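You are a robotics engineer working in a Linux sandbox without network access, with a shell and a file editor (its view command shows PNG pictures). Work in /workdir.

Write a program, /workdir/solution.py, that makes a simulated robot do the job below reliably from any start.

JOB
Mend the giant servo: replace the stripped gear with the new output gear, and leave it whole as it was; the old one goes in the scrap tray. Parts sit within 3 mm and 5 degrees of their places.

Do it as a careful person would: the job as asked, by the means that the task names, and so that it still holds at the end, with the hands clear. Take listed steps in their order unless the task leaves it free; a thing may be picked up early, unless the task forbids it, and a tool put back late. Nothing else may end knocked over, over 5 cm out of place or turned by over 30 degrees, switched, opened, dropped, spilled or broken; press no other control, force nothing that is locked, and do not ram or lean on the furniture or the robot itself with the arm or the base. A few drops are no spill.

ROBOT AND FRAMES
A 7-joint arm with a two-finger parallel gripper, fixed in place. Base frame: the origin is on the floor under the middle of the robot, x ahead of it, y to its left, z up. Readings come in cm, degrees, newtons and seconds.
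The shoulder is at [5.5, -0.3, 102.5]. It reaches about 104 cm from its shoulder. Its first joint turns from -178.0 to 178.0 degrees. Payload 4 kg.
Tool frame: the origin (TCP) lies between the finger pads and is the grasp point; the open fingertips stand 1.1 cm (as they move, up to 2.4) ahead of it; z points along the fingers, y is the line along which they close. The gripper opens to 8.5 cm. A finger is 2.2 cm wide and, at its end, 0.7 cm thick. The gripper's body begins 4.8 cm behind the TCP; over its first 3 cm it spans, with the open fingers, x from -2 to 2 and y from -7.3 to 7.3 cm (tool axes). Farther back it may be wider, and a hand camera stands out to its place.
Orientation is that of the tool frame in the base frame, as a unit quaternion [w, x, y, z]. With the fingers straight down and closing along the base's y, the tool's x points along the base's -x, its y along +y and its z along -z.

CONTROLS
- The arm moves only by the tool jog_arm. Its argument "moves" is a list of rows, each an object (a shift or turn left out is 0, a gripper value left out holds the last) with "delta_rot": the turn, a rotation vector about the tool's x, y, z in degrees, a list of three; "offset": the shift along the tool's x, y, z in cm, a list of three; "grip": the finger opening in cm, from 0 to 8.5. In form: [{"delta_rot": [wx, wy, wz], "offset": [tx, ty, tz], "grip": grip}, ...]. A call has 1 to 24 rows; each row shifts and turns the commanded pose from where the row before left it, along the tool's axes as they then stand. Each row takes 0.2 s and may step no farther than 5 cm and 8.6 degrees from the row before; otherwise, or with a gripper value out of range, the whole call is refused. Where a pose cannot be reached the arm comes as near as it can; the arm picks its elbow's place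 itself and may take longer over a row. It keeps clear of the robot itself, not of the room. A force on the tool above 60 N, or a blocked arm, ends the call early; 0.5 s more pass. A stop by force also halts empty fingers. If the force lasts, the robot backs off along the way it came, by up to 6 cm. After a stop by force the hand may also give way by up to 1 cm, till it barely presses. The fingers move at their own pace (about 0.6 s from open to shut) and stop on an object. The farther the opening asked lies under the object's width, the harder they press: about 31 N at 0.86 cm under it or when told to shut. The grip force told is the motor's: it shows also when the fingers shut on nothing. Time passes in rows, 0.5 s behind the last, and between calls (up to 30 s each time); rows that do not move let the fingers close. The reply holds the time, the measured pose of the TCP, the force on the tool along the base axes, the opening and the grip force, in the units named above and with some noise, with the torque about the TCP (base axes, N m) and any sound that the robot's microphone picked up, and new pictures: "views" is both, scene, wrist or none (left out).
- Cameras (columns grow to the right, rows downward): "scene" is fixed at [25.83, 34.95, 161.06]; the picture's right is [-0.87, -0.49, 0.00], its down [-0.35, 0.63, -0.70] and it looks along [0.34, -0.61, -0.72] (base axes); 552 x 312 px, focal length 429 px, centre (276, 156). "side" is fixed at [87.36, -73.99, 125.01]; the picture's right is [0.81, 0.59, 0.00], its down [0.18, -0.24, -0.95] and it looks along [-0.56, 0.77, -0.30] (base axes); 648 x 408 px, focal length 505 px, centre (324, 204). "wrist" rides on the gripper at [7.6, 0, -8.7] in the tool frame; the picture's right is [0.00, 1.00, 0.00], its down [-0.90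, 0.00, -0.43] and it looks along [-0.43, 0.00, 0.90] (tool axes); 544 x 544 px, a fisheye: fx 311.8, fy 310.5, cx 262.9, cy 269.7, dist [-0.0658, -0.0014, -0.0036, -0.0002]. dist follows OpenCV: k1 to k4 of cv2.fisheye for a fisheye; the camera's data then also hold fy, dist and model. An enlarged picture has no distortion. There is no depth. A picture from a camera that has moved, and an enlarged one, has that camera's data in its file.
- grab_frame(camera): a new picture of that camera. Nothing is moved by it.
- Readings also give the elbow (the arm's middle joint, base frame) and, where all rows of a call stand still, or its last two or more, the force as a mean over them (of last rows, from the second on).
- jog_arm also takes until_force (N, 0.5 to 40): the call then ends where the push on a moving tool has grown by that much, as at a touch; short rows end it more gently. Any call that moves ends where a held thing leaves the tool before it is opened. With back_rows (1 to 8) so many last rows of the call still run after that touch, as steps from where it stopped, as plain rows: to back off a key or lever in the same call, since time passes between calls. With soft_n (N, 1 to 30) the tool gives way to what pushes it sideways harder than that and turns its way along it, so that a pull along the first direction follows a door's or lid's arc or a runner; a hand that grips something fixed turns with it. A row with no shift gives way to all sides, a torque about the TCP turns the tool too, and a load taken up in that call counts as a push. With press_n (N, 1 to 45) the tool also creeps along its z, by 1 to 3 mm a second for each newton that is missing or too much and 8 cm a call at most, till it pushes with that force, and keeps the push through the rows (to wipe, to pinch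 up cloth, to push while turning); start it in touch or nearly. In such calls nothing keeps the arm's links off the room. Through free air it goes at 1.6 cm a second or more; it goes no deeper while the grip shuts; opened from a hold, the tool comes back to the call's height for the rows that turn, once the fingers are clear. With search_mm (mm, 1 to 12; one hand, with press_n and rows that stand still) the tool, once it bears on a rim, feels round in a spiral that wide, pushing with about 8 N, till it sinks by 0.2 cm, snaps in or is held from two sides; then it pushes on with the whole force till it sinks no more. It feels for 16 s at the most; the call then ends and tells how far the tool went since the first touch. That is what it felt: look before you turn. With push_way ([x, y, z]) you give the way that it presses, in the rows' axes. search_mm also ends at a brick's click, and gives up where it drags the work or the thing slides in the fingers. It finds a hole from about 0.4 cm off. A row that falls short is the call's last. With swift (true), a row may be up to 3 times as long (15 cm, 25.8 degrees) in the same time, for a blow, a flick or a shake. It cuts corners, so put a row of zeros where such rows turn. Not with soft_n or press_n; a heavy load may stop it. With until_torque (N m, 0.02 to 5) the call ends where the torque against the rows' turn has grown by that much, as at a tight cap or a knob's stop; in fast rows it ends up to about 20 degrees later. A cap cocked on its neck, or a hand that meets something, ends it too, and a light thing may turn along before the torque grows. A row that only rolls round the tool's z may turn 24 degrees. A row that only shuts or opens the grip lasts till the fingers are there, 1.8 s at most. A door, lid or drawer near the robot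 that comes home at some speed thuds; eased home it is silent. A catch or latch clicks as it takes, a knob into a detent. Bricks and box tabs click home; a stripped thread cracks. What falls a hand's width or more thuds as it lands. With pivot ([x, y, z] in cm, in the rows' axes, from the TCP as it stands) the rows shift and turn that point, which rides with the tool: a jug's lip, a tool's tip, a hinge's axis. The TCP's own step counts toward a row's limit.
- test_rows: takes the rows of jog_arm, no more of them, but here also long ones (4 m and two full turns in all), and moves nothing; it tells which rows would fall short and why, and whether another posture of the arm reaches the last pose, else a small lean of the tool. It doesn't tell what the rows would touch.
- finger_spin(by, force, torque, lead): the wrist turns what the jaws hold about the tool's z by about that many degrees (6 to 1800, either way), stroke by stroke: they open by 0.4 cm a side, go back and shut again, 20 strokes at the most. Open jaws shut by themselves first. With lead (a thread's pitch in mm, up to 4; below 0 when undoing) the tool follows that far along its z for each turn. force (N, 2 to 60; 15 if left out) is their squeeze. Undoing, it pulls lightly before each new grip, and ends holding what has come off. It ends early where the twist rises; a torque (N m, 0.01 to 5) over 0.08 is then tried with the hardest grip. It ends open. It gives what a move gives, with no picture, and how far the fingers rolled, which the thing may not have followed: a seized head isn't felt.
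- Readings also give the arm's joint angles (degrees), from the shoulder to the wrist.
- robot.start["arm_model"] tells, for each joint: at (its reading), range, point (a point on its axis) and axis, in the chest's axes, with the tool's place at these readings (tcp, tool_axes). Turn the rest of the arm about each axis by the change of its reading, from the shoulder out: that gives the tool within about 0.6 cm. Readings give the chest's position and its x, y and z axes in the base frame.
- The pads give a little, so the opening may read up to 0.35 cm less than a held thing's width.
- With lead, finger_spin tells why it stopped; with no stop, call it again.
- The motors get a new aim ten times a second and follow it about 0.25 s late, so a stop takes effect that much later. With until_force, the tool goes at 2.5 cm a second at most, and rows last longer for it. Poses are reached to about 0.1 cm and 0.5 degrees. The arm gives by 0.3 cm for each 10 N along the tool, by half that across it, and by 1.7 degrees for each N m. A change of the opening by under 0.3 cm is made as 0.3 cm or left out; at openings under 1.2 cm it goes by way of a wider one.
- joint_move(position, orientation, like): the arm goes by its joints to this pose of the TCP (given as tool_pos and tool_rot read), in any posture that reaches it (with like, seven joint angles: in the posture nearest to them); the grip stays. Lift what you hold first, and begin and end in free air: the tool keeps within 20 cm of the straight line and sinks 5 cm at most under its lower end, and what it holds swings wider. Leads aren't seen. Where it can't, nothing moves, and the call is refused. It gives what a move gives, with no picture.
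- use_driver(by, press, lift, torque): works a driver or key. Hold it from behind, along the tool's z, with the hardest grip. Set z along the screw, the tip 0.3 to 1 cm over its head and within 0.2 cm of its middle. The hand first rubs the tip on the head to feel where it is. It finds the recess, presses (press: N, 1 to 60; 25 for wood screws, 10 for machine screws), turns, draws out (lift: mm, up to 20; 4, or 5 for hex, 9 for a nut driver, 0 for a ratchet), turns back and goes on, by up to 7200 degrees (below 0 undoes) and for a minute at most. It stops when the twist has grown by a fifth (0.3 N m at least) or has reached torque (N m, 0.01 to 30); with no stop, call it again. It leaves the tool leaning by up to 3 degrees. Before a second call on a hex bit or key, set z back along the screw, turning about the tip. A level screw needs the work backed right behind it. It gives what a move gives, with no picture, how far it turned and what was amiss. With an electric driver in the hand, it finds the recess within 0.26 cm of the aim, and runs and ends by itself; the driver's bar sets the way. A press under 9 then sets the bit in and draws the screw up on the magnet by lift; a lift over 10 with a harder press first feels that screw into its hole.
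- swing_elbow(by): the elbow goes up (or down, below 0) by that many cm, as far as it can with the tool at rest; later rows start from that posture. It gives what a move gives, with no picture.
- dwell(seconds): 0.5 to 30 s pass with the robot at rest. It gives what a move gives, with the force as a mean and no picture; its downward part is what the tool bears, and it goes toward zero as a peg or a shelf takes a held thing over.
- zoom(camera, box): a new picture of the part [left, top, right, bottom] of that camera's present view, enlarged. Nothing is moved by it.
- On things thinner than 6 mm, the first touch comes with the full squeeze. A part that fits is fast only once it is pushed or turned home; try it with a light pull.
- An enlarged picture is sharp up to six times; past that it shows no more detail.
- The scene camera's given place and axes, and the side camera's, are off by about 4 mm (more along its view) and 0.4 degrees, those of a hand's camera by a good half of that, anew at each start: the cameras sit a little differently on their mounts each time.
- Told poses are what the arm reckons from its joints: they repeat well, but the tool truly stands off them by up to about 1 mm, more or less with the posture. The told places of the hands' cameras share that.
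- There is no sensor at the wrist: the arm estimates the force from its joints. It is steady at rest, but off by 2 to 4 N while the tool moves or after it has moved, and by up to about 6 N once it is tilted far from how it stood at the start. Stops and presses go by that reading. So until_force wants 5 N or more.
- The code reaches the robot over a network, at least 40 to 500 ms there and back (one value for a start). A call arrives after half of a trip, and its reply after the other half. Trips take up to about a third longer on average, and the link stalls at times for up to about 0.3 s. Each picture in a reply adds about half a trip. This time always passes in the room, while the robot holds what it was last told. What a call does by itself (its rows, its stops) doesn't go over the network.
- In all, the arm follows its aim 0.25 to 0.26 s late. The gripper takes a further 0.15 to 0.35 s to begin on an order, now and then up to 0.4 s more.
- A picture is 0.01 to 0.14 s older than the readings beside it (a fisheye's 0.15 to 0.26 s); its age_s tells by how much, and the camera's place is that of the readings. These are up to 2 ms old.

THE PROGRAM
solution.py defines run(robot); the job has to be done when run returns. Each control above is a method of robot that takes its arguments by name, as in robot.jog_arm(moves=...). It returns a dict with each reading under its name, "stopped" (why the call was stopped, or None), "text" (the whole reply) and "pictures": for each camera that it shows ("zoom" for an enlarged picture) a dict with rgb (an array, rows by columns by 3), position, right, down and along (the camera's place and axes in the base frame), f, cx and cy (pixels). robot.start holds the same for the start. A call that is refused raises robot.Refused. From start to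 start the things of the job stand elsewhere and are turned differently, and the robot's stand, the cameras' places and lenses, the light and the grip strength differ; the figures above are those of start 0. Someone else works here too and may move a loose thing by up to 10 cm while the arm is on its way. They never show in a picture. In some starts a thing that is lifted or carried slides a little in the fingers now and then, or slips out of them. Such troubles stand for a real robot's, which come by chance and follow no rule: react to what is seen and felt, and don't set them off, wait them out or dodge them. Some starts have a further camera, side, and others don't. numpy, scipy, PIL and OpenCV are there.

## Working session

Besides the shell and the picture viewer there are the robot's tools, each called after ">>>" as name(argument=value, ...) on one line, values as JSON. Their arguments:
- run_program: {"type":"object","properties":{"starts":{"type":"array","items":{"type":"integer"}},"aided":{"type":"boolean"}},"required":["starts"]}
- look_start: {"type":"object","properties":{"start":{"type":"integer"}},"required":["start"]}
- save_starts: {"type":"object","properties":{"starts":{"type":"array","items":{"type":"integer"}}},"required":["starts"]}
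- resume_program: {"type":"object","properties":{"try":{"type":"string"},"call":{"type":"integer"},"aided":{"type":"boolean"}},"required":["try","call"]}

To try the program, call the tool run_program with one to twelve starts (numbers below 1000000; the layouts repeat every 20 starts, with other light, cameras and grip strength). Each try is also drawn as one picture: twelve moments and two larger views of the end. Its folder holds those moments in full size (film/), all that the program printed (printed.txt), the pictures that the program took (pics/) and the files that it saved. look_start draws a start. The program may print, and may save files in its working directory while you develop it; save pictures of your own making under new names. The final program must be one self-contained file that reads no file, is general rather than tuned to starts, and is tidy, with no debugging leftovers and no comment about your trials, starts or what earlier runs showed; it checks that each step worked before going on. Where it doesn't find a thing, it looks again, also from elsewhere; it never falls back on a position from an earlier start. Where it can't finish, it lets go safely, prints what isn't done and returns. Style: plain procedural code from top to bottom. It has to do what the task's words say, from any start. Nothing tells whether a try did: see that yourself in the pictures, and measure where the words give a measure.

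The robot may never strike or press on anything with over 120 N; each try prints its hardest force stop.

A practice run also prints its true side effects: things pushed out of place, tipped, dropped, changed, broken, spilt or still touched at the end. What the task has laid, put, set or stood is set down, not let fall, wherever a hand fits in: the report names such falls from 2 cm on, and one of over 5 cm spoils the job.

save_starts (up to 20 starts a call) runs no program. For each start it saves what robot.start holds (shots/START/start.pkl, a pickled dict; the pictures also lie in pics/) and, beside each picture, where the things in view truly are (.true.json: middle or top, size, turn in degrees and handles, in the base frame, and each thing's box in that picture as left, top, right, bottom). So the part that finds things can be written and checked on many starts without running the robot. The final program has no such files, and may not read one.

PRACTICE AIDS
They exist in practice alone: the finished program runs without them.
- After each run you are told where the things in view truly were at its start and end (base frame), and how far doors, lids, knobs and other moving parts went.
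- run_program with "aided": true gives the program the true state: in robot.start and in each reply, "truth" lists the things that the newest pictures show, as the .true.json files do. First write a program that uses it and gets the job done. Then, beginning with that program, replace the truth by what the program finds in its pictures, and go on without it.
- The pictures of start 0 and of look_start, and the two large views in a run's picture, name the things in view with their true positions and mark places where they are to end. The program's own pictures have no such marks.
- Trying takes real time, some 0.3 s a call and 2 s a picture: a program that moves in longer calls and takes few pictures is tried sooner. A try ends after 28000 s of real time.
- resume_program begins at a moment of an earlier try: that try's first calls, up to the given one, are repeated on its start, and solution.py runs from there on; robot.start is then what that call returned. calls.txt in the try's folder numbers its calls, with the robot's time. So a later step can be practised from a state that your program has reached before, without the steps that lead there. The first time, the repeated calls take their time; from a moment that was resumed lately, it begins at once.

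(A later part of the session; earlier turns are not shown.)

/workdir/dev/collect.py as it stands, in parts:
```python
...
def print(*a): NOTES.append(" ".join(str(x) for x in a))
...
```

View /tmp/m221c.png

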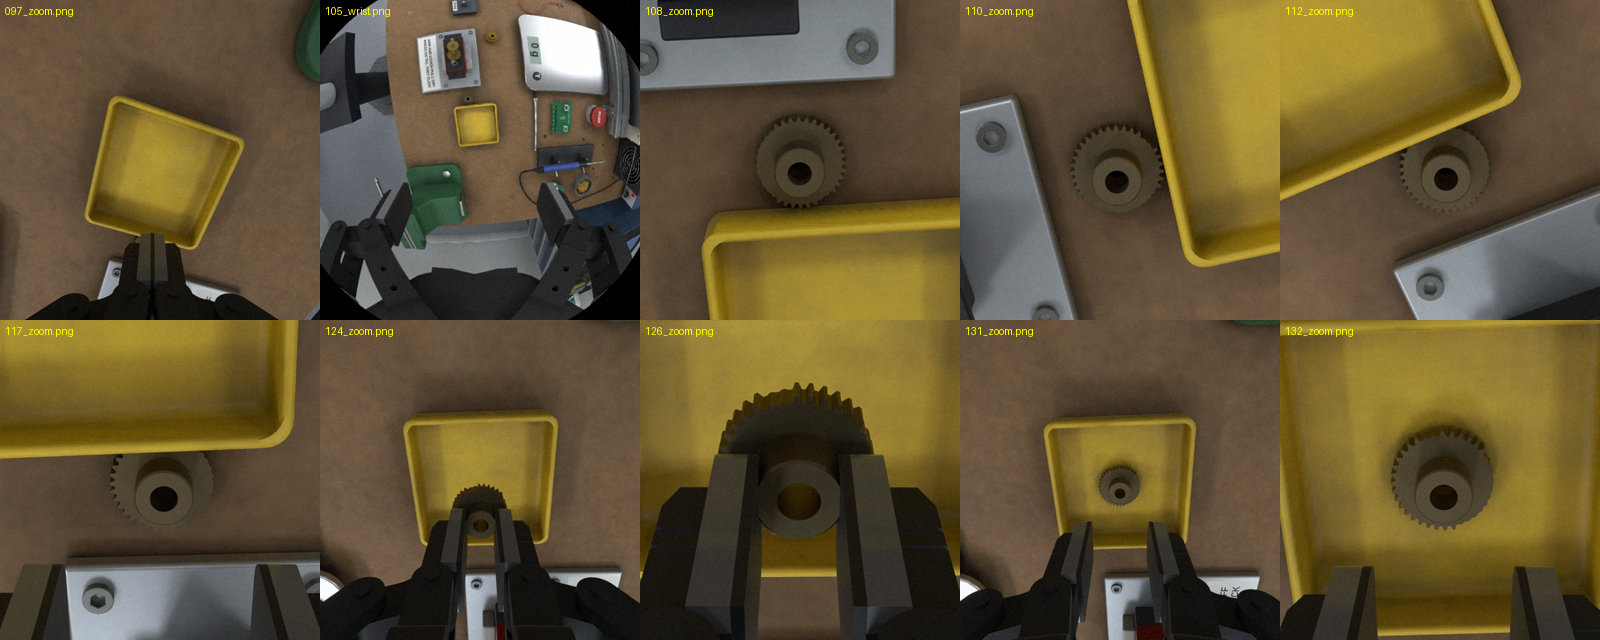

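>>> run_program(starts=[302,303,304,305,306,307,308,309,310,311])

```text
start 302: the program ran to its end; ended at 435 s after 198 calls; force stops 0; side effects: none; picture: runs/025_start302/film.png
truly, at the start (base frame, cm): output gear middle [52.0, 20.5, 86.7], turned -44.0 degrees; gear cover middle [54.0, 2.5, 92.5], turned -90.0 degrees; output arm middle [54.0, 0.9, 94.7], turned -90.0 degrees; scrap tray top [56.5, -11.0, 86.4], turned -90.0 degrees; spare part peg middle [56.5, 15.0, 87.2], turned -90.0 degrees
truly, at the end (base frame, cm): output gear middle [54.0, 0.9, 93.0], turned 27.0 degrees; gear cover middle [54.0, 2.5, 92.5], turned -90.0 degrees; output arm middle [54.0, 0.9, 94.7], turned -90.0 degrees; stripped gear middle [56.4, -11.2, 87.1], turned -173.0 degrees; scrap tray top [56.5, -11.0, 86.4], turned -90.0 degrees; scrap tray middle [56.5, -11.0, 87.0], turned -90.0 degrees; flux brush middle [68.8, -11.5, 86.4], turned 90.0 degrees; bench scale tare button middle [68.9, -2.0, 87.9], slid to -0.0 (shut 0.0, open 0.2); soldering iron middle [77.7, -21.0, 90.3], turned -90.0 degrees; vice jaw middle [40.0, -28.0, 93.0], slid to 0.0 (shut 0.0, open 8.0); green splitter board middle [75.0, -11.0, 86.7], turned -90.0 degrees; iron stand middle [77.5, -21.0, 88.6], turned -90.0 degrees; bench scale middle [77.5, 3.5, 86.9], turned -90.0 degrees; solder reel middle [74.5, -29.8, 87.2], turned -70.0 degrees; spare part peg middle [56.5, 15.0, 87.2], turned -90.0 degrees; flux jar lid middle [84.5, -10.2, 88.4], turned -90.0 degrees
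truly, parts that move: bench scale tare button slides from 0 (shut) to 2 (open) mm: -0 at the start, -0 to -0 on the way, -0 at the end; servo horn turns from -62 (shut) to 62 (open) degrees: 20 at the start, 20 to 20 on the way, 20 at the end; vice jaw slides from 0 (shut) to 80 (open) mm: 0 at the start, 0 to 0 on the way, 0 at the end; aileron trim knob turns from -90 (shut) to 90 (open) degrees: -0 at the start, -0 to -0 on the way, -0 at the end; tester knob turns from -120 (shut) to 120 (open) degrees: -0 at the start, -0 to -0 on the way, -0 at the end; tester switch turns from -12 (shut) to 12 (open) degrees: -12 at the start, -12 to -12 on the way, -12 at the end; aileron stick turns from 0 (shut) to 25 (open) degrees: 0 at the start, 0 to 0 on the way, 0 at the end; transmitter switch turns from -12 (shut) to 12 (open) degrees: -12 at the start, -12 to -12 on the way, -12 at the end
The servo is mended and closed, and the stripped gear is in the scrap tray.

start 303: the program ran to its end; ended at 383 s after 175 calls; force stops 0; side effects: none; picture: runs/025_start303/film.png
truly, at the start (base frame, cm): output gear middle [49.6, -1.2, 86.7], turned -110.0 degrees; gear cover middle [54.0, -12.5, 92.5], turned -90.0 degrees; output arm middle [54.0, -14.1, 94.7], turned -90.0 degrees; scrap tray top [56.5, -26.0, 86.4], turned -90.0 degrees; spare part peg middle [56.5, 0.0, 87.2], turned -90.0 degrees; scrap tray middle [56.5, -26.0, 87.0], turned -90.0 degrees
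truly, at the end (base frame, cm): output gear middle [54.0, -14.1, 93.0], turned 177.0 degrees; gear cover middle [54.0, -12.5, 92.5], turned -90.0 degrees; output arm middle [54.0, -14.1, 94.7], turned -90.0 degrees; stripped gear middle [56.3, -25.8, 87.1], turned -64.0 degrees; scrap tray top [56.5, -26.0, 86.4], turned -90.0 degrees; scrap tray middle [56.5, -26.0, 87.0], turned -90.0 degrees; flux brush middle [68.8, -26.5, 86.4], turned 90.0 degrees; bench scale tare button middle [68.9, -17.0, 87.9], slid to -0.0 (shut 0.0, open 0.2); soldering iron middle [77.7, -36.0, 90.3], turned -90.0 degrees; vice jaw middle [39.9, -43.0, 93.0], slid to 0.0 (shut 0.0, open 8.0); green splitter board middle [75.0, -26.0, 86.7], turned -90.0 degrees; iron stand middle [77.5, -36.0, 88.6], turned -90.0 degrees; bench scale middle [77.5, -11.5, 86.9], turned -90.0 degrees; solder reel middle [74.5, -44.8, 87.2], turned -70.0 degrees; spare part peg middle [56.5, 0.0, 87.2], turned -90.0 degrees; flux jar lid middle [84.5, -25.2, 88.4], turned -90.0 degrees
truly, parts that move: bench scale tare button slides from 0 (shut) to 2 (open) mm: -0 at the start, -0 to -0 on the way, -0 at the end; servo horn turns from -62 (shut) to 62 (open) degrees: 20 at the start, 20 to 20 on the way, 20 at the end; vice jaw slides from 0 (shut) to 80 (open) mm: 0 at the start, 0 to 0 on the way, 0 at the end; aileron trim knob turns from -90 (shut) to 90 (open) degrees: -0 at the start, -0 to -0 on the way, -0 at the end; tester knob turns from -120 (shut) to 120 (open) degrees: -0 at the start, -0 to -0 on the way, -0 at the end; tester switch turns from -12 (shut) to 12 (open) degrees: -12 at the start, -12 to -12 on the way, -12 at the end; aileron stick turns from 0 (shut) to 25 (open) degrees: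 0 at the start, 0 to 0 on the way, 0 at the end; vice screw bar turns from 0 (shut) to -200 (open) degrees: 0 at the start, 0 to 0 on the way, 0 at the end
The servo is mended and closed, and the stripped gear is in the scrap tray.

start 304: the program ran to its end; ended at 398 s after 194 calls; force stops 0; side effects: none; picture: runs/025_start304/film.png
truly, at the start (base frame, cm): output gear middle [55.1, 7.4, 87.0], turned 123.0 degrees; gear cover middle [64.0, 2.5, 92.5], turned -90.0 degrees; output arm middle [64.0, 0.9, 94.7], turned -90.0 degrees; scrap tray top [66.5, -11.0, 86.4], turned -90.0 degrees
truly, at the end (base frame, cm): output gear middle [64.0, 0.9, 93.0], turned -144.0 degrees; gear cover middle [64.0, 2.5, 92.5], turned -90.0 degrees; output arm middle [64.0, 0.9, 94.7], turned -91.0 degrees; stripped gear middle [66.7, -11.3, 87.1], turned -114.0 degrees; scrap tray top [66.5, -11.0, 86.4], turned -90.0 degrees; scrap tray middle [66.5, -11.0, 87.0], turned -90.0 degrees; flux brush middle [78.8, -11.5, 86.4], turned 90.0 degrees; bench scale tare button middle [78.9, -2.0, 87.9], slid to -0.0 (shut 0.0, open 0.2); soldering iron middle [87.7, -21.0, 90.3], turned -90.0 degrees; vice jaw middle [50.0, -28.0, 93.0], slid to 0.0 (shut 0.0, open 8.0); green splitter board middle [85.0, -11.0, 86.7], turned -90.0 degrees; iron stand middle [87.5, -21.0, 88.6], turned -90.0 degrees; bench scale middle [87.5, 3.5, 86.9], turned -90.0 degrees; solder reel middle [84.5, -29.8, 87.2], turned -70.0 degrees; vice screw bar middle [42.5, -28.0, 90.6], turned to 0.0 degrees (shut 0.0, open -200.0); spare part peg middle [66.5, 15.0, 87.2], turned -90.0 degrees
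truly, parts that move: bench scale tare button slides from 0 (shut) to 2 (open) mm: -0 at the start, -0 to -0 on the way, -0 at the end; vice jaw slides from 0 (shut) to 80 (open) mm: 0 at the start, 0 to 0 on the way, 0 at the end; servo horn turns from -62 (shut) to 62 (open) degrees: 20 at the start, 20 to 20 on the way, 20 at the end; vice screw bar turns from 0 (shut) to -200 (open) degrees: 0 at the start, 0 to 0 on the way, 0 at the end; aileron trim knob turns from -90 (shut) to 90 (open) degrees: -0 at the start, -0 to -0 on the way, -0 at the end; tester knob turns from -120 (shut) to 120 (open) degrees: -0 at the start, -0 to -0 on the way, -0 at the end; tester switch turns from -12 (shut) to 12 (open) degrees: -12 at the start, -12 to -12 on the way, -12 at the end; aileron stick turns from 0 (shut) to 25 (open) degrees: 0 at the start, 0 to 0 on the way, 0 at the end
The servo is mended and closed, and the stripped gear is in the scrap tray.

start 305: the program ran to its end; ended at 392 s after 180 calls; force stops 0; side effects: none; picture: runs/025_start305/film.png
truly, at the start (base frame, cm): output gear middle [56.8, 23.0, 86.7], turned -145.0 degrees; gear cover middle [49.0, 2.5, 92.5], turned -90.0 degrees; output arm middle [49.0, 0.9, 94.7], turned -90.0 degrees; scrap tray top [51.5, -11.0, 86.4], turned -90.0 degrees; spare part peg middle [51.5, 15.0, 87.2], turned -90.0 degrees; scrap tray middle [51.5, -11.0, 87.0], turned -90.0 degrees; bench scale tare button middle [63.9, -2.0, 87.9], slid to -0.0 (shut 0.0, open 0.2); vice jaw middle [35.0, -28.0, 93.0], slid to 0.0 (shut 0.0, open 8.0); flux brush middle [63.8, -11.5, 86.4], turned 90.0 degrees; vice screw bar middle [27.5, -28.0, 90.6], turned to 0.0 degrees (shut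 0.0, open -200.0); test servo lead middle [66.4, 16.8, 86.1]; servo horn middle [66.9, 23.8, 90.1], turned to 20.0 degrees (shut -62.0, open 62.0)
truly, at the end (base frame, cm): output gear middle [49.0, 0.9, 93.0], turned -133.0 degrees; gear cover middle [49.0, 2.5, 92.5], turned -90.0 degrees; output arm middle [49.0, 0.9, 94.7], turned -90.0 degrees; stripped gear middle [51.2, -11.4, 87.1], turned -123.0 degrees; scrap tray top [51.5, -11.0, 86.4], turned -90.0 degrees; scrap tray middle [51.5, -11.0, 87.0], turned -90.0 degrees; flux brush middle [63.8, -11.5, 86.4], turned 90.0 degrees; bench scale tare button middle [63.9, -2.0, 87.9], slid to -0.0 (shut 0.0, open 0.2); soldering iron middle [72.7, -21.0, 90.3], turned -90.0 degrees; vice jaw middle [35.0, -28.0, 93.0], slid to 0.0 (shut 0.0, open 8.0); green splitter board middle [70.0, -11.0, 86.7], turned -90.0 degrees; iron stand middle [72.5, -21.0, 88.6], turned -90.0 degrees; bench scale middle [72.5, 3.5, 86.9], turned -90.0 degrees; solder reel middle [69.5, -29.8, 87.2], turned -70.0 degrees; spare part peg middle [51.5, 15.0, 87.2], turned -90.0 degrees; vice screw bar middle [27.5, -28.0, 90.6], turned to 0.0 degrees (shut 0.0, open -200.0)
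truly, parts that move: bench scale tare button slides from 0 (shut) to 2 (open) mm: -0 at the start, -0 to -0 on the way, -0 at the end; vice jaw slides from 0 (shut) to 80 (open) mm: 0 at the start, 0 to 0 on the way, 0 at the end; vice screw bar turns from 0 (shut) to -200 (open) degrees: 0 at the start, 0 to 0 on the way, 0 at the end; servo horn turns from -62 (shut) to 62 (open) degrees: 20 at the start, 20 to 20 on the way, 20 at the end; aileron trim knob turns from -90 (shut) to 90 (open) degrees: -0 at the start, -0 to -0 on the way, -0 at the end; tester knob turns from -120 (shut) to 120 (open) degrees: -0 at the start, -0 to -0 on the way, -0 at the end; tester switch turns from -12 (shut) to 12 (open) degrees: -12 at the start, -12 to -12 on the way, -12 at the end; aileron stick turns from 0 (shut) to 25 (open) degrees: 0 at the start, 0 to 0 on the way, 0 at the end
The servo is mended and closed, and the stripped gear is in the scrap tray.

start 306: the program ran to its end; ended at 372 s after 183 calls; force stops 0; side effects: none; picture: runs/025_start306/film.png
truly, at the start (base frame, cm): output gear middle [64.9, 7.2, 86.7], turned -83.0 degrees; gear cover middle [64.0, -7.5, 92.5], turned -90.0 degrees; output arm middle [64.0, -9.1, 94.7], turned -90.0 degrees; scrap tray top [66.5, -21.0, 86.4], turned -90.0 degrees; spare part peg middle [61.1, 9.3, 87.2], turned -93.0 degrees
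truly, at the end (base frame, cm): output gear middle [64.0, -9.1, 93.0], turned -173.0 degrees; gear cover middle [64.0, -7.5, 92.5], turned -90.0 degrees; output arm middle [64.0, -9.1, 94.7], turned -90.0 degrees; stripped gear middle [66.4, -20.8, 87.1], turned -58.0 degrees; scrap tray top [66.5, -21.0, 86.4], turned -90.0 degrees; scrap tray middle [66.5, -21.0, 87.0], turned -90.0 degrees; flux brush middle [78.8, -21.5, 86.4], turned 90.0 degrees; bench scale tare button middle [78.9, -12.0, 87.9], slid to -0.0 (shut 0.0, open 0.2); soldering iron middle [87.7, -31.0, 90.3], turned -90.0 degrees; green splitter board middle [85.0, -21.0, 86.7], turned -90.0 degrees; vice jaw middle [49.9, -38.0, 93.0], slid to 0.0 (shut 0.0, open 8.0); iron stand middle [87.5, -31.0, 88.6], turned -90.0 degrees; bench scale middle [87.5, -6.5, 86.9], turned -90.0 degrees; solder reel middle [84.5, -39.8, 87.2], turned -70.0 degrees; flux jar lid middle [94.5, -20.2, 88.4], turned -90.0 degrees; vice screw bar middle [42.5, -38.0, 90.6], turned to 0.0 degrees (shut 0.0, open -200.0)
truly, parts that move: bench scale tare button slides from 0 (shut) to 2 (open) mm: -0 at the start, -0 to -0 on the way, -0 at the end; servo horn turns from -62 (shut) to 62 (open) degrees: 20 at the start, 20 to 20 on the way, 20 at the end; vice jaw slides from 0 (shut) to 80 (open) mm: 0 at the start, 0 to 0 on the way, 0 at the end; aileron trim knob turns from -90 (shut) to 90 (open) degrees: -0 at the start, -0 to -0 on the way, -0 at the end; tester knob turns from -120 (shut) to 120 (open) degrees: -0 at the start, -0 to -0 on the way, -0 at the end; tester switch turns from -12 (shut) to 12 (open) degrees: -12 at the start, -12 to -12 on the way, -12 at the end; aileron stick turns from 0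 (shut) to 25 (open) degrees: 0 at the start, 0 to 0 on the way, 0 at the end; flap lever turns from -25 (shut) to 25 (open) degrees: -25 at the start, -25 to -25 on the way, -25 at the end
The servo is mended and closed, and the stripped gear is in the scrap tray.

start 307: the program ran to its end; ended at 451 s after 207 calls; force stops 0; side effects: none; picture: runs/025_start307/film.png
truly, at the start (base frame, cm): output gear middle [47.9, -48.4, 86.9], turned 147.0 degrees; gear cover middle [52.0, -43.5, 92.5], turned 135.0 degrees; output arm middle [50.8, -42.4, 94.7], turned 135.0 degrees; scrap tray top [40.7, -35.7, 86.4], turned 135.0 degrees; vice jaw middle [40.3, -12.0, 93.0], slid to 0.0 (shut 0.0, open 8.0); scrap tray middle [40.7, -35.7, 87.0], turned 135.0 degrees; vice screw bar middle [45.6, -6.7, 90.6], turned to 0.0 degrees (shut 0.0, open -200.0); flux brush middle [31.6, -44.1, 86.4], turned -45.0 degrees; soldering iron middle [18.6, -43.6, 90.3], turned 135.0 degrees; bench scale tare button middle [38.3, -50.8, 87.9], slid to -0.0 (shut 0.0, open 0.2); solder reel middle [14.6, -35.1, 87.2], turned 155.0 degrees; green splitter board middle [27.6, -48.8, 86.7], turned 135.0 degrees; iron stand middle [18.7, -43.5, 88.6], turned 135.0 degrees; soldering iron cord middle [8.5, -38.5, 86.7]; brass wool middle [8.7, -41.9, 87.8], slid to -0.0 (shut 0.0, open 1.2); flux jar lid middle [21.4, -56.1, 88.4], turned 135.0 degrees
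truly, at the end (base frame, cm): output gear middle [50.8, -42.4, 93.0], turned 42.0 degrees; gear cover middle [52.0, -43.5, 92.5], turned 135.0 degrees; output arm middle [50.8, -42.4, 94.7], turned 136.0 degrees; stripped gear middle [40.7, -35.6, 87.1], turned 106.0 degrees; scrap tray top [40.7, -35.7, 86.4], turned 135.0 degrees; scrap tray middle [40.7, -35.7, 87.0], turned 135.0 degrees; flux brush middle [31.6, -44.1, 86.4], turned -45.0 degrees; bench scale tare button middle [38.3, -50.8, 87.9], slid to -0.0 (shut 0.0, open 0.2); soldering iron middle [18.6, -43.6, 90.3], turned 135.0 degrees; vice jaw middle [40.3, -12.0, 93.0], slid to 0.0 (shut 0.0, open 8.0); green splitter board middle [27.6, -48.8, 86.7], turned 135.0 degrees; iron stand middle [18.7, -43.5, 88.6], turned 135.0 degrees; bench scale middle [36.1, -60.8, 86.9], turned 135.0 degrees; solder reel middle [14.6, -35.1, 87.2], turned 155.0 degrees; spare part peg middle [59.0, -54.1, 87.2], turned 135.0 degrees; vice screw bar middle [45.6, -6.7, 90.6], turned to 0.0 degrees (shut 0.0, open -200.0)
truly, parts that move: vice jaw slides from 0 (shut) to 80 (open) mm: 0 at the start, 0 to 0 on the way, 0 at the end; vice screw bar turns from 0 (shut) to -200 (open) degrees: 0 at the start, 0 to 0 on the way, 0 at the end; bench scale tare button slides from 0 (shut) to 2 (open) mm: -0 at the start, -0 to -0 on the way, -0 at the end; brass wool slides from 0 (shut) to 12 (open) mm: -0 at the start, -0 to -0 on the way, -0 at the end; servo horn turns from -62 (shut) to 62 (open) degrees: 20 at the start, 20 to 20 on the way, 20 at the end; tester knob turns from -120 (shut) to 120 (open) degrees: -0 at the start, -0 to -0 on the way, -0 at the end
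The servo is mended and closed, and the stripped gear is in the scrap tray.

start 308: the program ran to its end; ended at 374 s after 176 calls; force stops 0; side effects: none; picture: runs/025_start308/film.png
truly, at the start (base frame, cm): output gear middle [69.4, 11.0, 86.7], turned 48.0 degrees; gear cover middle [59.0, -2.5, 92.5], turned -90.0 degrees; output arm middle [59.0, -4.1, 94.7], turned -90.0 degrees; scrap tray top [61.5, -16.0, 86.4], turned -90.0 degrees; spare part peg middle [61.5, 10.0, 87.2], turned -90.0 degrees
truly, at the end (base frame, cm): output gear middle [59.0, -4.1, 93.0], turned -63.0 degrees; gear cover middle [59.0, -2.5, 92.5], turned -90.0 degrees; output arm middle [59.0, -4.1, 94.7], turned -90.0 degrees; stripped gear middle [61.4, -16.0, 87.1], turned -59.0 degrees; scrap tray top [61.5, -16.0, 86.4], turned -90.0 degrees; scrap tray middle [61.5, -16.0, 87.0], turned -90.0 degrees; flux brush middle [73.8, -16.5, 86.4], turned 90.0 degrees; bench scale tare button middle [73.9, -7.0, 87.9], slid to -0.0 (shut 0.0, open 0.2); soldering iron middle [82.7, -26.0, 90.3], turned -90.0 degrees; green splitter board middle [80.0, -16.0, 86.7], turned -90.0 degrees; vice jaw middle [45.0, -33.0, 93.0], slid to 0.0 (shut 0.0, open 8.0); iron stand middle [82.5, -26.0, 88.6], turned -90.0 degrees; bench scale middle [82.5, -1.5, 86.9], turned -90.0 degrees; spare part peg middle [61.5, 10.0, 87.2], turned -90.0 degrees; solder reel middle [79.5, -34.8, 87.2], turned -70.0 degrees; flux jar lid middle [89.5, -15.2, 88.4], turned -90.0 degrees
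truly, parts that move: bench scale tare button slides from 0 (shut) to 2 (open) mm: -0 at the start, -0 to -0 on the way, -0 at the end; servo horn turns from -62 (shut) to 62 (open) degrees: 20 at the start, 20 to 20 on the way, 20 at the end; vice jaw slides from 0 (shut) to 80 (open) mm: 0 at the start, 0 to 0 on the way, 0 at the end; tester knob turns from -120 (shut) to 120 (open) degrees: -0 at the start, -0 to -0 on the way, -0 at the end; tester switch turns from -12 (shut) to 12 (open) degrees: -12 at the start, -12 to -12 on the way, -12 at the end; aileron trim knob turns from -90 (shut) to 90 (open) degrees: -0 at the start, -0 to -0 on the way, -0 at the end; aileron stick turns from 0 (shut) to 25 (open) degrees: 0 at the start, 0 to 0 on the way, 0 at the end
The servo is mended and closed, and the stripped gear is in the scrap tray.

start 309: the program ran to its end; ended at 377 s after 196 calls; force stops 0; side effects: none; picture: runs/025_start309/film.png
truly, at the start (base frame, cm): output gear middle [56.7, -11.1, 87.3], turned 4.0 degrees; gear cover middle [64.0, -12.5, 92.5], turned -90.0 degrees; output arm middle [64.0, -14.1, 94.7], turned -90.0 degrees; scrap tray top [66.5, -26.0, 86.4], turned -90.0 degrees; spare part peg middle [66.5, 0.0, 87.2], turned -90.0 degrees
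truly, at the end (base frame, cm): output gear middle [64.0, -14.1, 93.0], turned -64.0 degrees; gear cover middle [64.0, -12.5, 92.5], turned -90.0 degrees; output arm middle [64.0, -14.1, 94.7], turned -91.0 degrees; stripped gear middle [66.2, -25.7, 87.1], turned -74.0 degrees; scrap tray top [66.5, -26.0, 86.4], turned -90.0 degrees; scrap tray middle [66.5, -26.0, 87.0], turned -90.0 degrees; flux brush middle [78.8, -26.5, 86.4], turned 90.0 degrees; bench scale tare button middle [78.9, -17.0, 87.9], slid to -0.0 (shut 0.0, open 0.2); soldering iron middle [87.7, -36.0, 90.3], turned -90.0 degrees; vice jaw middle [50.0, -43.0, 93.0], slid to 0.0 (shut 0.0, open 8.0); green splitter board middle [85.0, -26.0, 86.7], turned -90.0 degrees; iron stand middle [87.5, -36.0, 88.6], turned -90.0 degrees; bench scale middle [87.5, -11.5, 86.9], turned -90.0 degrees; spare part peg middle [66.5, 0.0, 87.2], turned -90.0 degrees; solder reel middle [84.5, -44.8, 87.2], turned -70.0 degrees; vice screw bar middle [42.5, -43.0, 90.6], turned to 0.0 degrees (shut 0.0, open -200.0)
truly, parts that move: bench scale tare button slides from 0 (shut) to 2 (open) mm: -0 at the start, -0 to -0 on the way, -0 at the end; servo horn turns from -62 (shut) to 62 (open) degrees: 20 at the start, 20 to 20 on the way, 20 at the end; vice jaw slides from 0 (shut) to 80 (open) mm: 0 at the start, 0 to 0 on the way, 0 at the end; vice screw bar turns from 0 (shut) to -200 (open) degrees: 0 at the start, 0 to 0 on the way, 0 at the end; aileron trim knob turns from -90 (shut) to 90 (open) degrees: -0 at the start, -0 to -0 on the way, -0 at the end; tester knob turns from -120 (shut) to 120 (open) degrees: -0 at the start, -0 to -0 on the way, -0 at the end; tester switch turns from -12 (shut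) to 12 (open) degrees: -12 at the start, -12 to -12 on the way, -12 at the end; aileron stick turns from 0 (shut) to 25 (open) degrees: 0 at the start, 0 to 0 on the way, 0 at the end
The servo is mended and closed, and the stripped gear is in the scrap tray.

start 310: the program ran to its end; ended at 344 s after 175 calls; force stops 0; side effects: none; picture: runs/025_start310/film.png
truly, at the start (base frame, cm): output gear middle [52.0, -6.8, 86.7], turned 2.0 degrees; gear cover middle [59.0, -17.5, 92.5], turned -90.0 degrees; output arm middle [59.0, -19.1, 94.7], turned -90.0 degrees; scrap tray top [61.5, -31.0, 86.4], turned -90.0 degrees; spare part peg middle [61.5, -5.0, 87.2], turned -90.0 degrees; servo horn middle [76.9, 3.8, 90.1], turned to 20.0 degrees (shut -62.0, open 62.0); black test servo middle [76.5, 5.0, 87.9], turned -90.0 degrees; test servo lead middle [76.4, -3.2, 86.1]; aileron trim knob middle [78.2, 19.5, 91.0], turned to -0.0 degrees (shut -90.0, open 90.0)
truly, at the end (base frame, cm): output gear middle [59.0, -19.1, 93.0], turned -64.0 degrees; gear cover middle [59.0, -17.5, 92.5], turned -90.0 degrees; output arm middle [59.0, -19.1, 94.7], turned -90.0 degrees; stripped gear middle [61.5, -30.8, 87.1], turned -64.0 degrees; scrap tray top [61.5, -31.0, 86.4], turned -90.0 degrees; scrap tray middle [61.5, -31.0, 87.0], turned -90.0 degrees; flux brush middle [73.8, -31.5, 86.4], turned 90.0 degrees; bench scale tare button middle [73.9, -22.0, 87.9], slid to -0.0 (shut 0.0, open 0.2); soldering iron middle [82.7, -41.0, 90.3], turned -90.0 degrees; vice jaw middle [44.9, -48.0, 93.0], slid to 0.0 (shut 0.0, open 8.0); green splitter board middle [80.0, -31.0, 86.7], turned -90.0 degrees; iron stand middle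 [82.5, -41.0, 88.6], turned -90.0 degrees; bench scale middle [82.5, -16.5, 86.9], turned -90.0 degrees; spare part peg middle [61.5, -5.0, 87.2], turned -90.0 degrees; solder reel middle [79.5, -49.8, 87.2], turned -70.0 degrees; vice screw bar middle [37.5, -48.0, 90.6], turned to 0.0 degrees (shut 0.0, open -200.0)
truly, parts that move: servo horn turns from -62 (shut) to 62 (open) degrees: 20 at the start, 20 to 20 on the way, 20 at the end; aileron trim knob turns from -90 (shut) to 90 (open) degrees: -0 at the start, -0 to -0 on the way, -0 at the end; bench scale tare button slides from 0 (shut) to 2 (open) mm: -0 at the start, -0 to -0 on the way, -0 at the end; vice jaw slides from 0 (shut) to 80 (open) mm: 0 at the start, 0 to 0 on the way, 0 at the end; tester knob turns from -120 (shut) to 120 (open) degrees: -0 at the start, -0 to -0 on the way, -0 at the end; tester switch turns from -12 (shut) to 12 (open) degrees: -12 at the start, -12 to -12 on the way, -12 at the end; aileron stick turns from 0 (shut) to 25 (open) degrees: 0 at the start, 0 to 0 on the way, 0 at the end; vice screw bar turns from 0 (shut) to -200 (open) degrees: 0 at the start, 0 to 0 on the way, 0 at the end
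The servo is mended and closed, and the stripped gear is in the scrap tray.

start 311: the program ran to its end; ended at 489 s after 194 calls; force stops 0; side effects: none; picture: runs/025_start311/film.png
truly, at the start (base frame, cm): output gear middle [66.7, 23.6, 86.7], turned -130.0 degrees; gear cover middle [59.0, 2.5, 92.5], turned -90.0 degrees; output arm middle [59.0, 0.9, 94.7], turned -90.0 degrees; scrap tray top [61.5, -11.0, 86.4], turned -90.0 degrees; vice jaw middle [45.0, -28.0, 93.0], slid to 0.0 (shut 0.0, open 8.0); vice screw bar middle [37.5, -28.0, 90.6], turned to 0.0 degrees (shut 0.0, open -200.0); scrap tray middle [61.5, -11.0, 87.0], turned -90.0 degrees
truly, at the end (base frame, cm): output gear middle [59.0, 0.9, 93.0], turned 46.0 degrees; gear cover middle [59.0, 2.5, 92.5], turned -90.0 degrees; output arm middle [59.0, 0.9, 94.7], turned -90.0 degrees; stripped gear middle [61.5, -11.1, 87.1], turned -133.0 degrees; scrap tray top [61.5, -11.0, 86.4], turned -90.0 degrees; scrap tray middle [61.5, -11.0, 87.0], turned -90.0 degrees; flux brush middle [73.8, -11.5, 86.4], turned 90.0 degrees; bench scale tare button middle [73.9, -2.0, 87.9], slid to -0.0 (shut 0.0, open 0.2); soldering iron middle [82.7, -21.0, 90.3], turned -90.0 degrees; vice jaw middle [45.0, -28.0, 93.0], slid to 0.0 (shut 0.0, open 8.0); green splitter board middle [80.0, -11.0, 86.7], turned -90.0 degrees; iron stand middle [82.5, -21.0, 88.6], turned -90.0 degrees; bench scale middle [82.5, 3.5, 86.9], turned -90.0 degrees; solder reel middle [79.5, -29.8, 87.2], turned -70.0 degrees; spare part peg middle [61.5, 15.0, 87.2], turned -90.0 degrees; vice screw bar middle [37.5, -28.0, 90.6], turned to 0.0 degrees (shut 0.0, open -200.0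)
truly, parts that move: vice jaw slides from 0 (shut) to 80 (open) mm: 0 at the start, 0 to 0 on the way, 0 at the end; vice screw bar turns from 0 (shut) to -200 (open) degrees: 0 at the start, 0 to 0 on the way, 0 at the end; bench scale tare button slides from 0 (shut) to 2 (open) mm: -0 at the start, -0 to -0 on the way, -0 at the end; servo horn turns from -62 (shut) to 62 (open) degrees: 20 at the start, 20 to 20 on the way, 20 at the end; aileron trim knob turns from -90 (shut) to 90 (open) degrees: -0 at the start, -0 to -0 on the way, -0 at the end; tester knob turns from -120 (shut) to 120 (open) degrees: -0 at the start, -0 to -0 on the way, -0 at the end; tester switch turns from -12 (shut) to 12 (open) degrees: -12 at the start, -12 to -12 on the way, -12 at the end; aileron stick turns from 0 (shut) to 25 (open) degrees: 0 at the start, 0 to 0 on the way, 0 at the end
The servo is mended and closed, and the stripped gear is in the scrap tray.
```

```bash
cd /workdir && md5sum solution.py && for s in 302 303 304 305 306 307 308 309 310 311; do d=runs/025_start$s; cmp -s solution.py $d/solution.py || echo DIFFERENT; echo "== $s dwell: $(grep dwell $d/calls.txt | tr '\n' ';') wrist: $(ls $d/pics | grep wrist.png | cut -c1-3 | tr '\n' ' ')"; done
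python3 - <<'P'
from PIL import Image, ImageDraw
import os
rows=[]
for s in range(302,312):
    d=f'/workdir/runs/025_start{s}/pics/'
    fs=sorted(f for f in os.listdir(d) if f.endswith('.png'))
    w=[k for k,f in enumerate(fs) if 'wrist' in f]
    for k in w:
        if int(fs[k][:3])>50 and k-1 not in w: rows.append((s,d,fs,k))
W=Image.new('RGB',(7*260,260*len(rows)))
for r,(s,d,fs,i) in enumerate(rows):
    for c,k in enumerate([i-3,i-2,i-1,i,i+3,i+6,i+7]):
        im=Image.open(d+fs[k]).convert('RGB').resize((260,260))
        ImageDraw.Draw(im).text((5,5),f'{s} {fs[k]}',fill=(255,255,0))
        W.paste(im,(c*260,r*260))
W.save('/tmp/m5.png'); print([(r[0],r[2][r[3]]) for r in rows])
P
```

```text
6b551ae7eb50f07bd9f297e8935e81fd  solution.py
== 302 dwell:  wrist: 000 004 026 029 032 033 037 040 102 105 107 
== 303 dwell:  wrist: 000 003 025 028 031 032 036 039 
== 304 dwell:  wrist: 000 004 026 029 032 033 036 039 175 177 180 
== 305 dwell:  wrist: 000 003 025 028 031 032 035 038 
== 306 dwell:  wrist: 000 003 025 028 031 032 035 038 
== 307 dwell:  wrist: 000 003 025 028 031 032 036 039 125 128 130 
== 308 dwell:  wrist: 000 003 025 028 031 032 036 039 
== 309 dwell:  wrist: 000 003 025 028 031 032 035 038 
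== 310 dwell:  wrist: 000 003 025 028 031 032 036 039 
== 311 dwell:  wrist: 000 003 024 027 030 031 034 037 112 114 117 
[(302, '102_wrist.png'), (304, '175_wrist.png'), (307, '125_wrist.png'), (311, '112_wrist.png')]
```

View /tmp/m5.png

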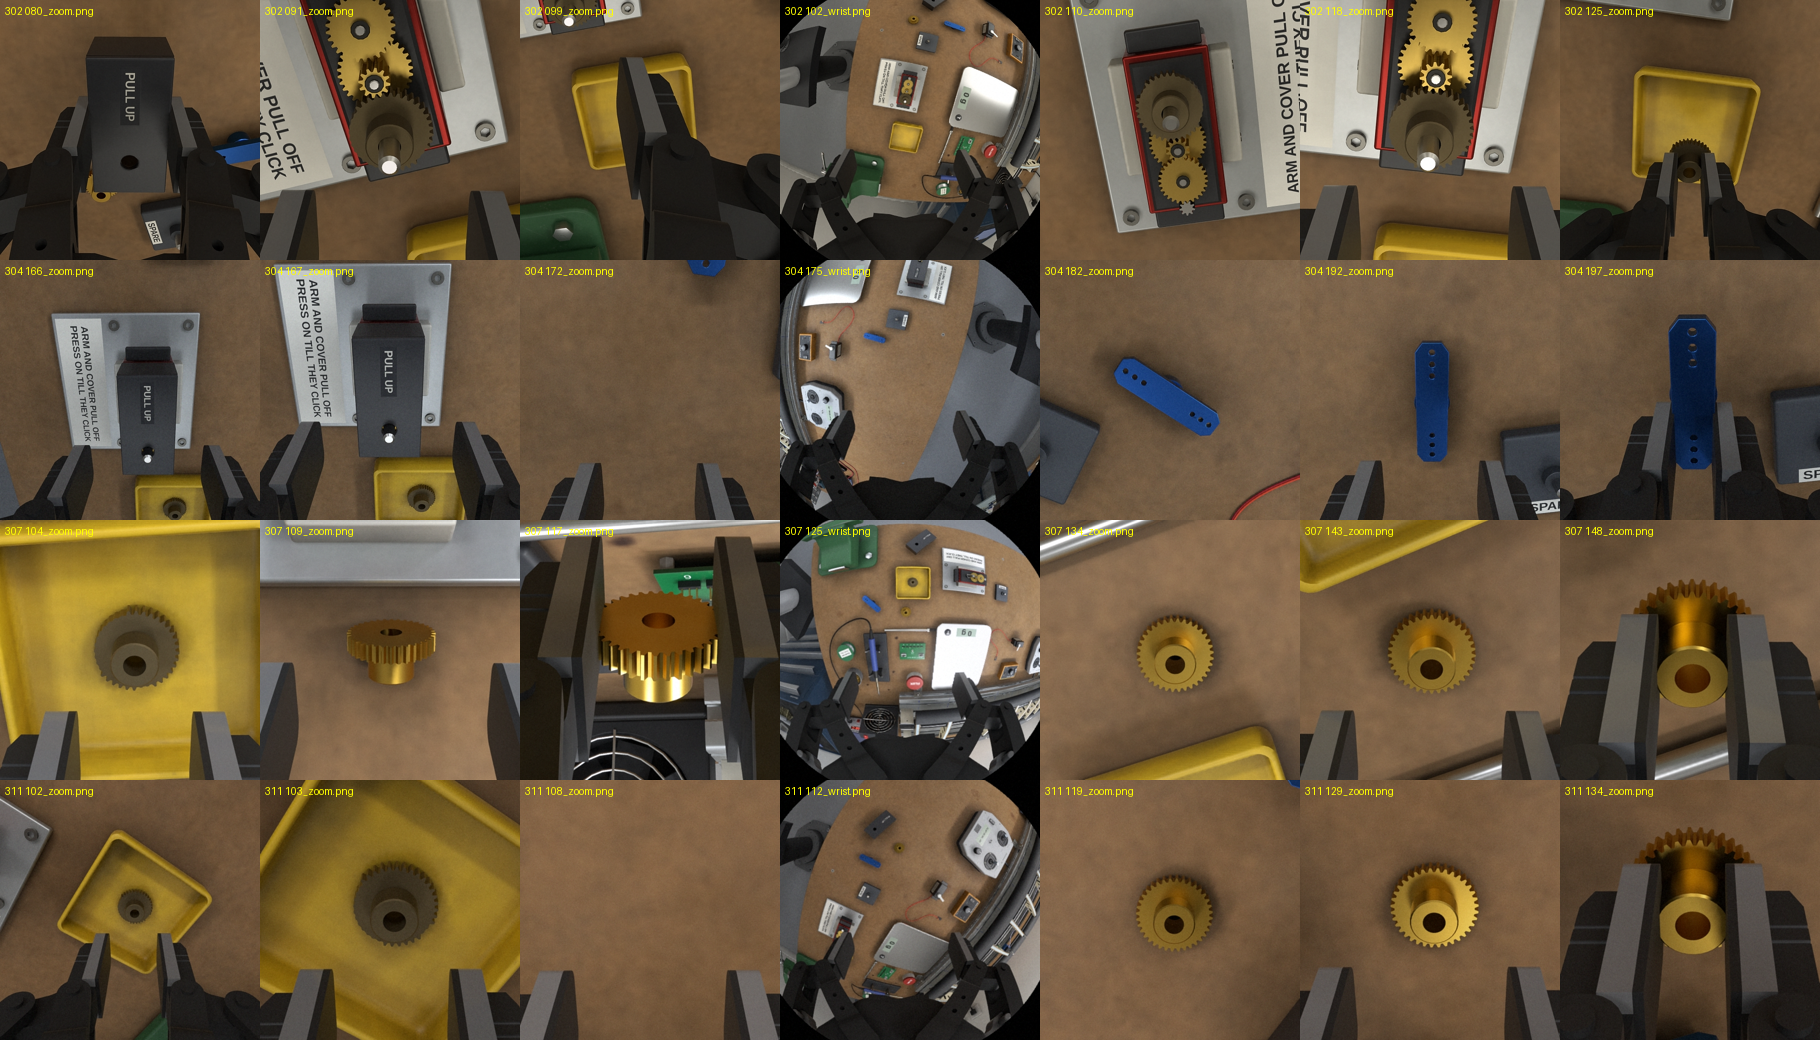

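```bash
cd /workdir && python3 - <<'P'
from PIL import Image, ImageDraw
import os
d='/workdir/runs/025_start309/pics/'
fs=sorted(f for f in os.listdir(d) if f.endswith('.png') and int(f[:3])>38)
n=10; W=Image.new('RGB',(n*190,190*((len(fs)+n-1)//n)))
for k,f in enumerate(fs):
    im=Image.open(d+f).convert('RGB').resize((190,190))
    ImageDraw.Draw(im).text((3,3),f[:3],fill=(255,255,0))
    W.paste(im,(k%n*190,k//n*190))
W.save('/tmp/m309.png')
P
grep -n "wrapper\|INJECTED\|_pk\|truth" solution.py; python3 -c "import ast;ast.parse(open('/workdir/solution.py').read());print('ok')"
```

```text
ok
```

View /tmp/m309.png

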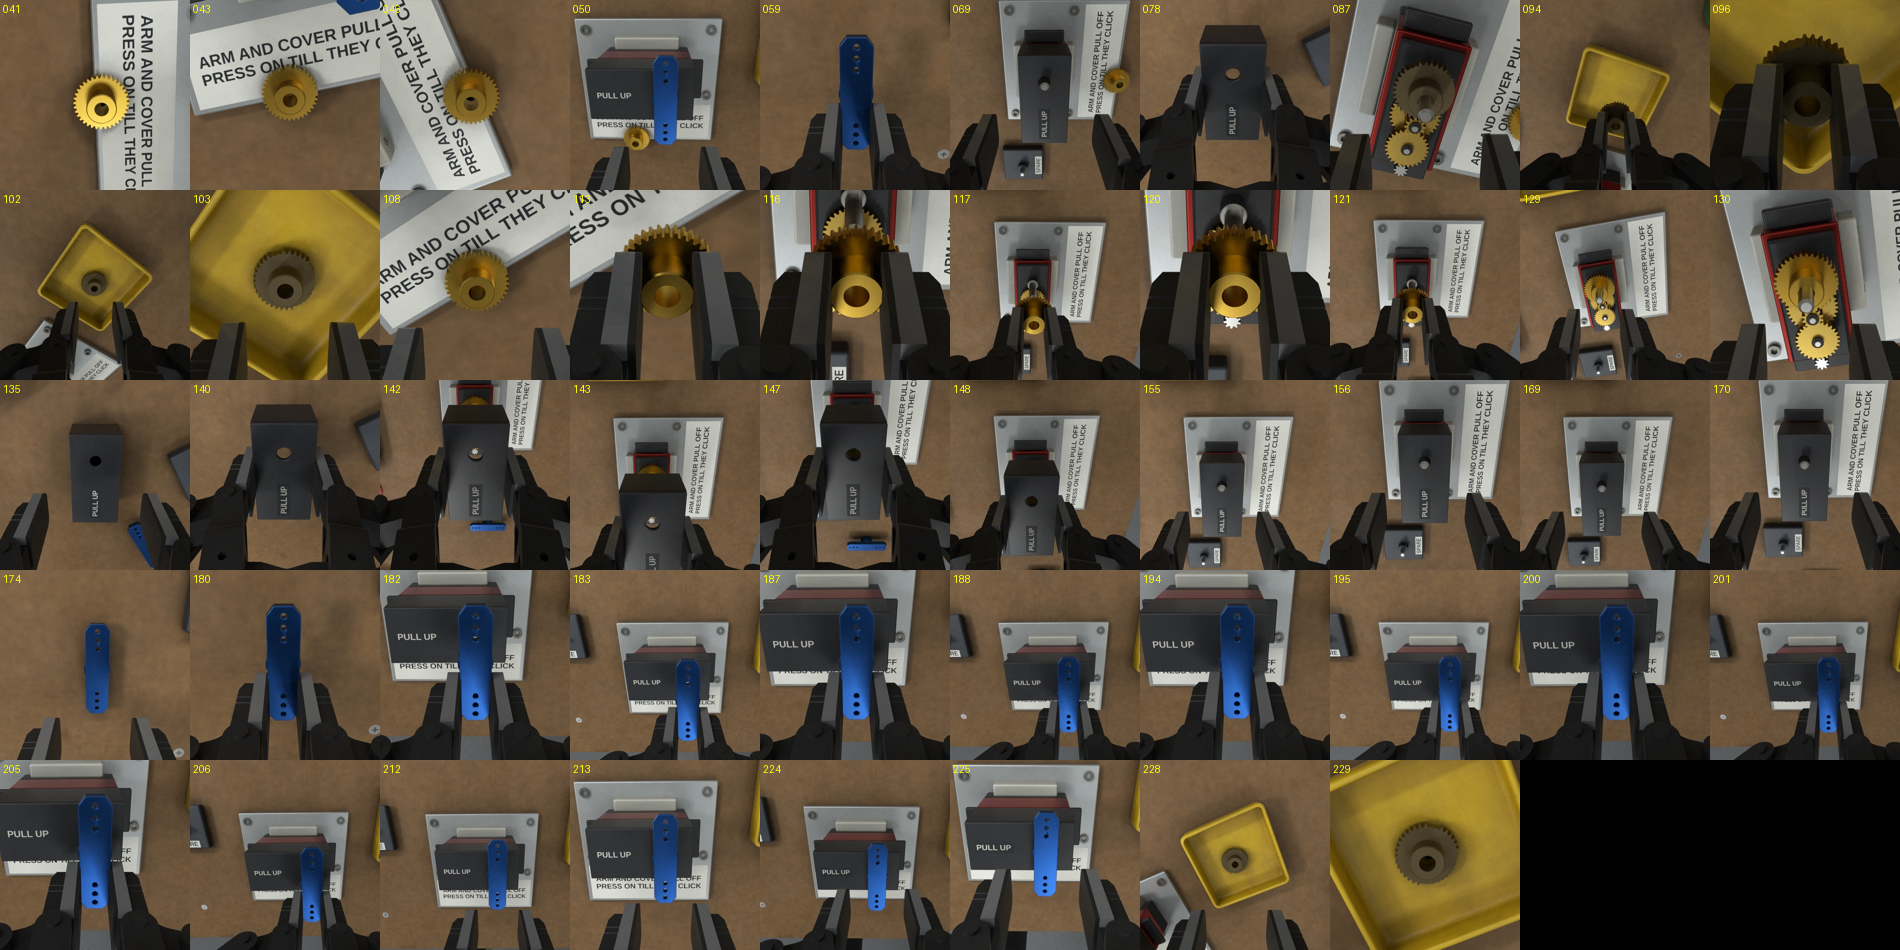

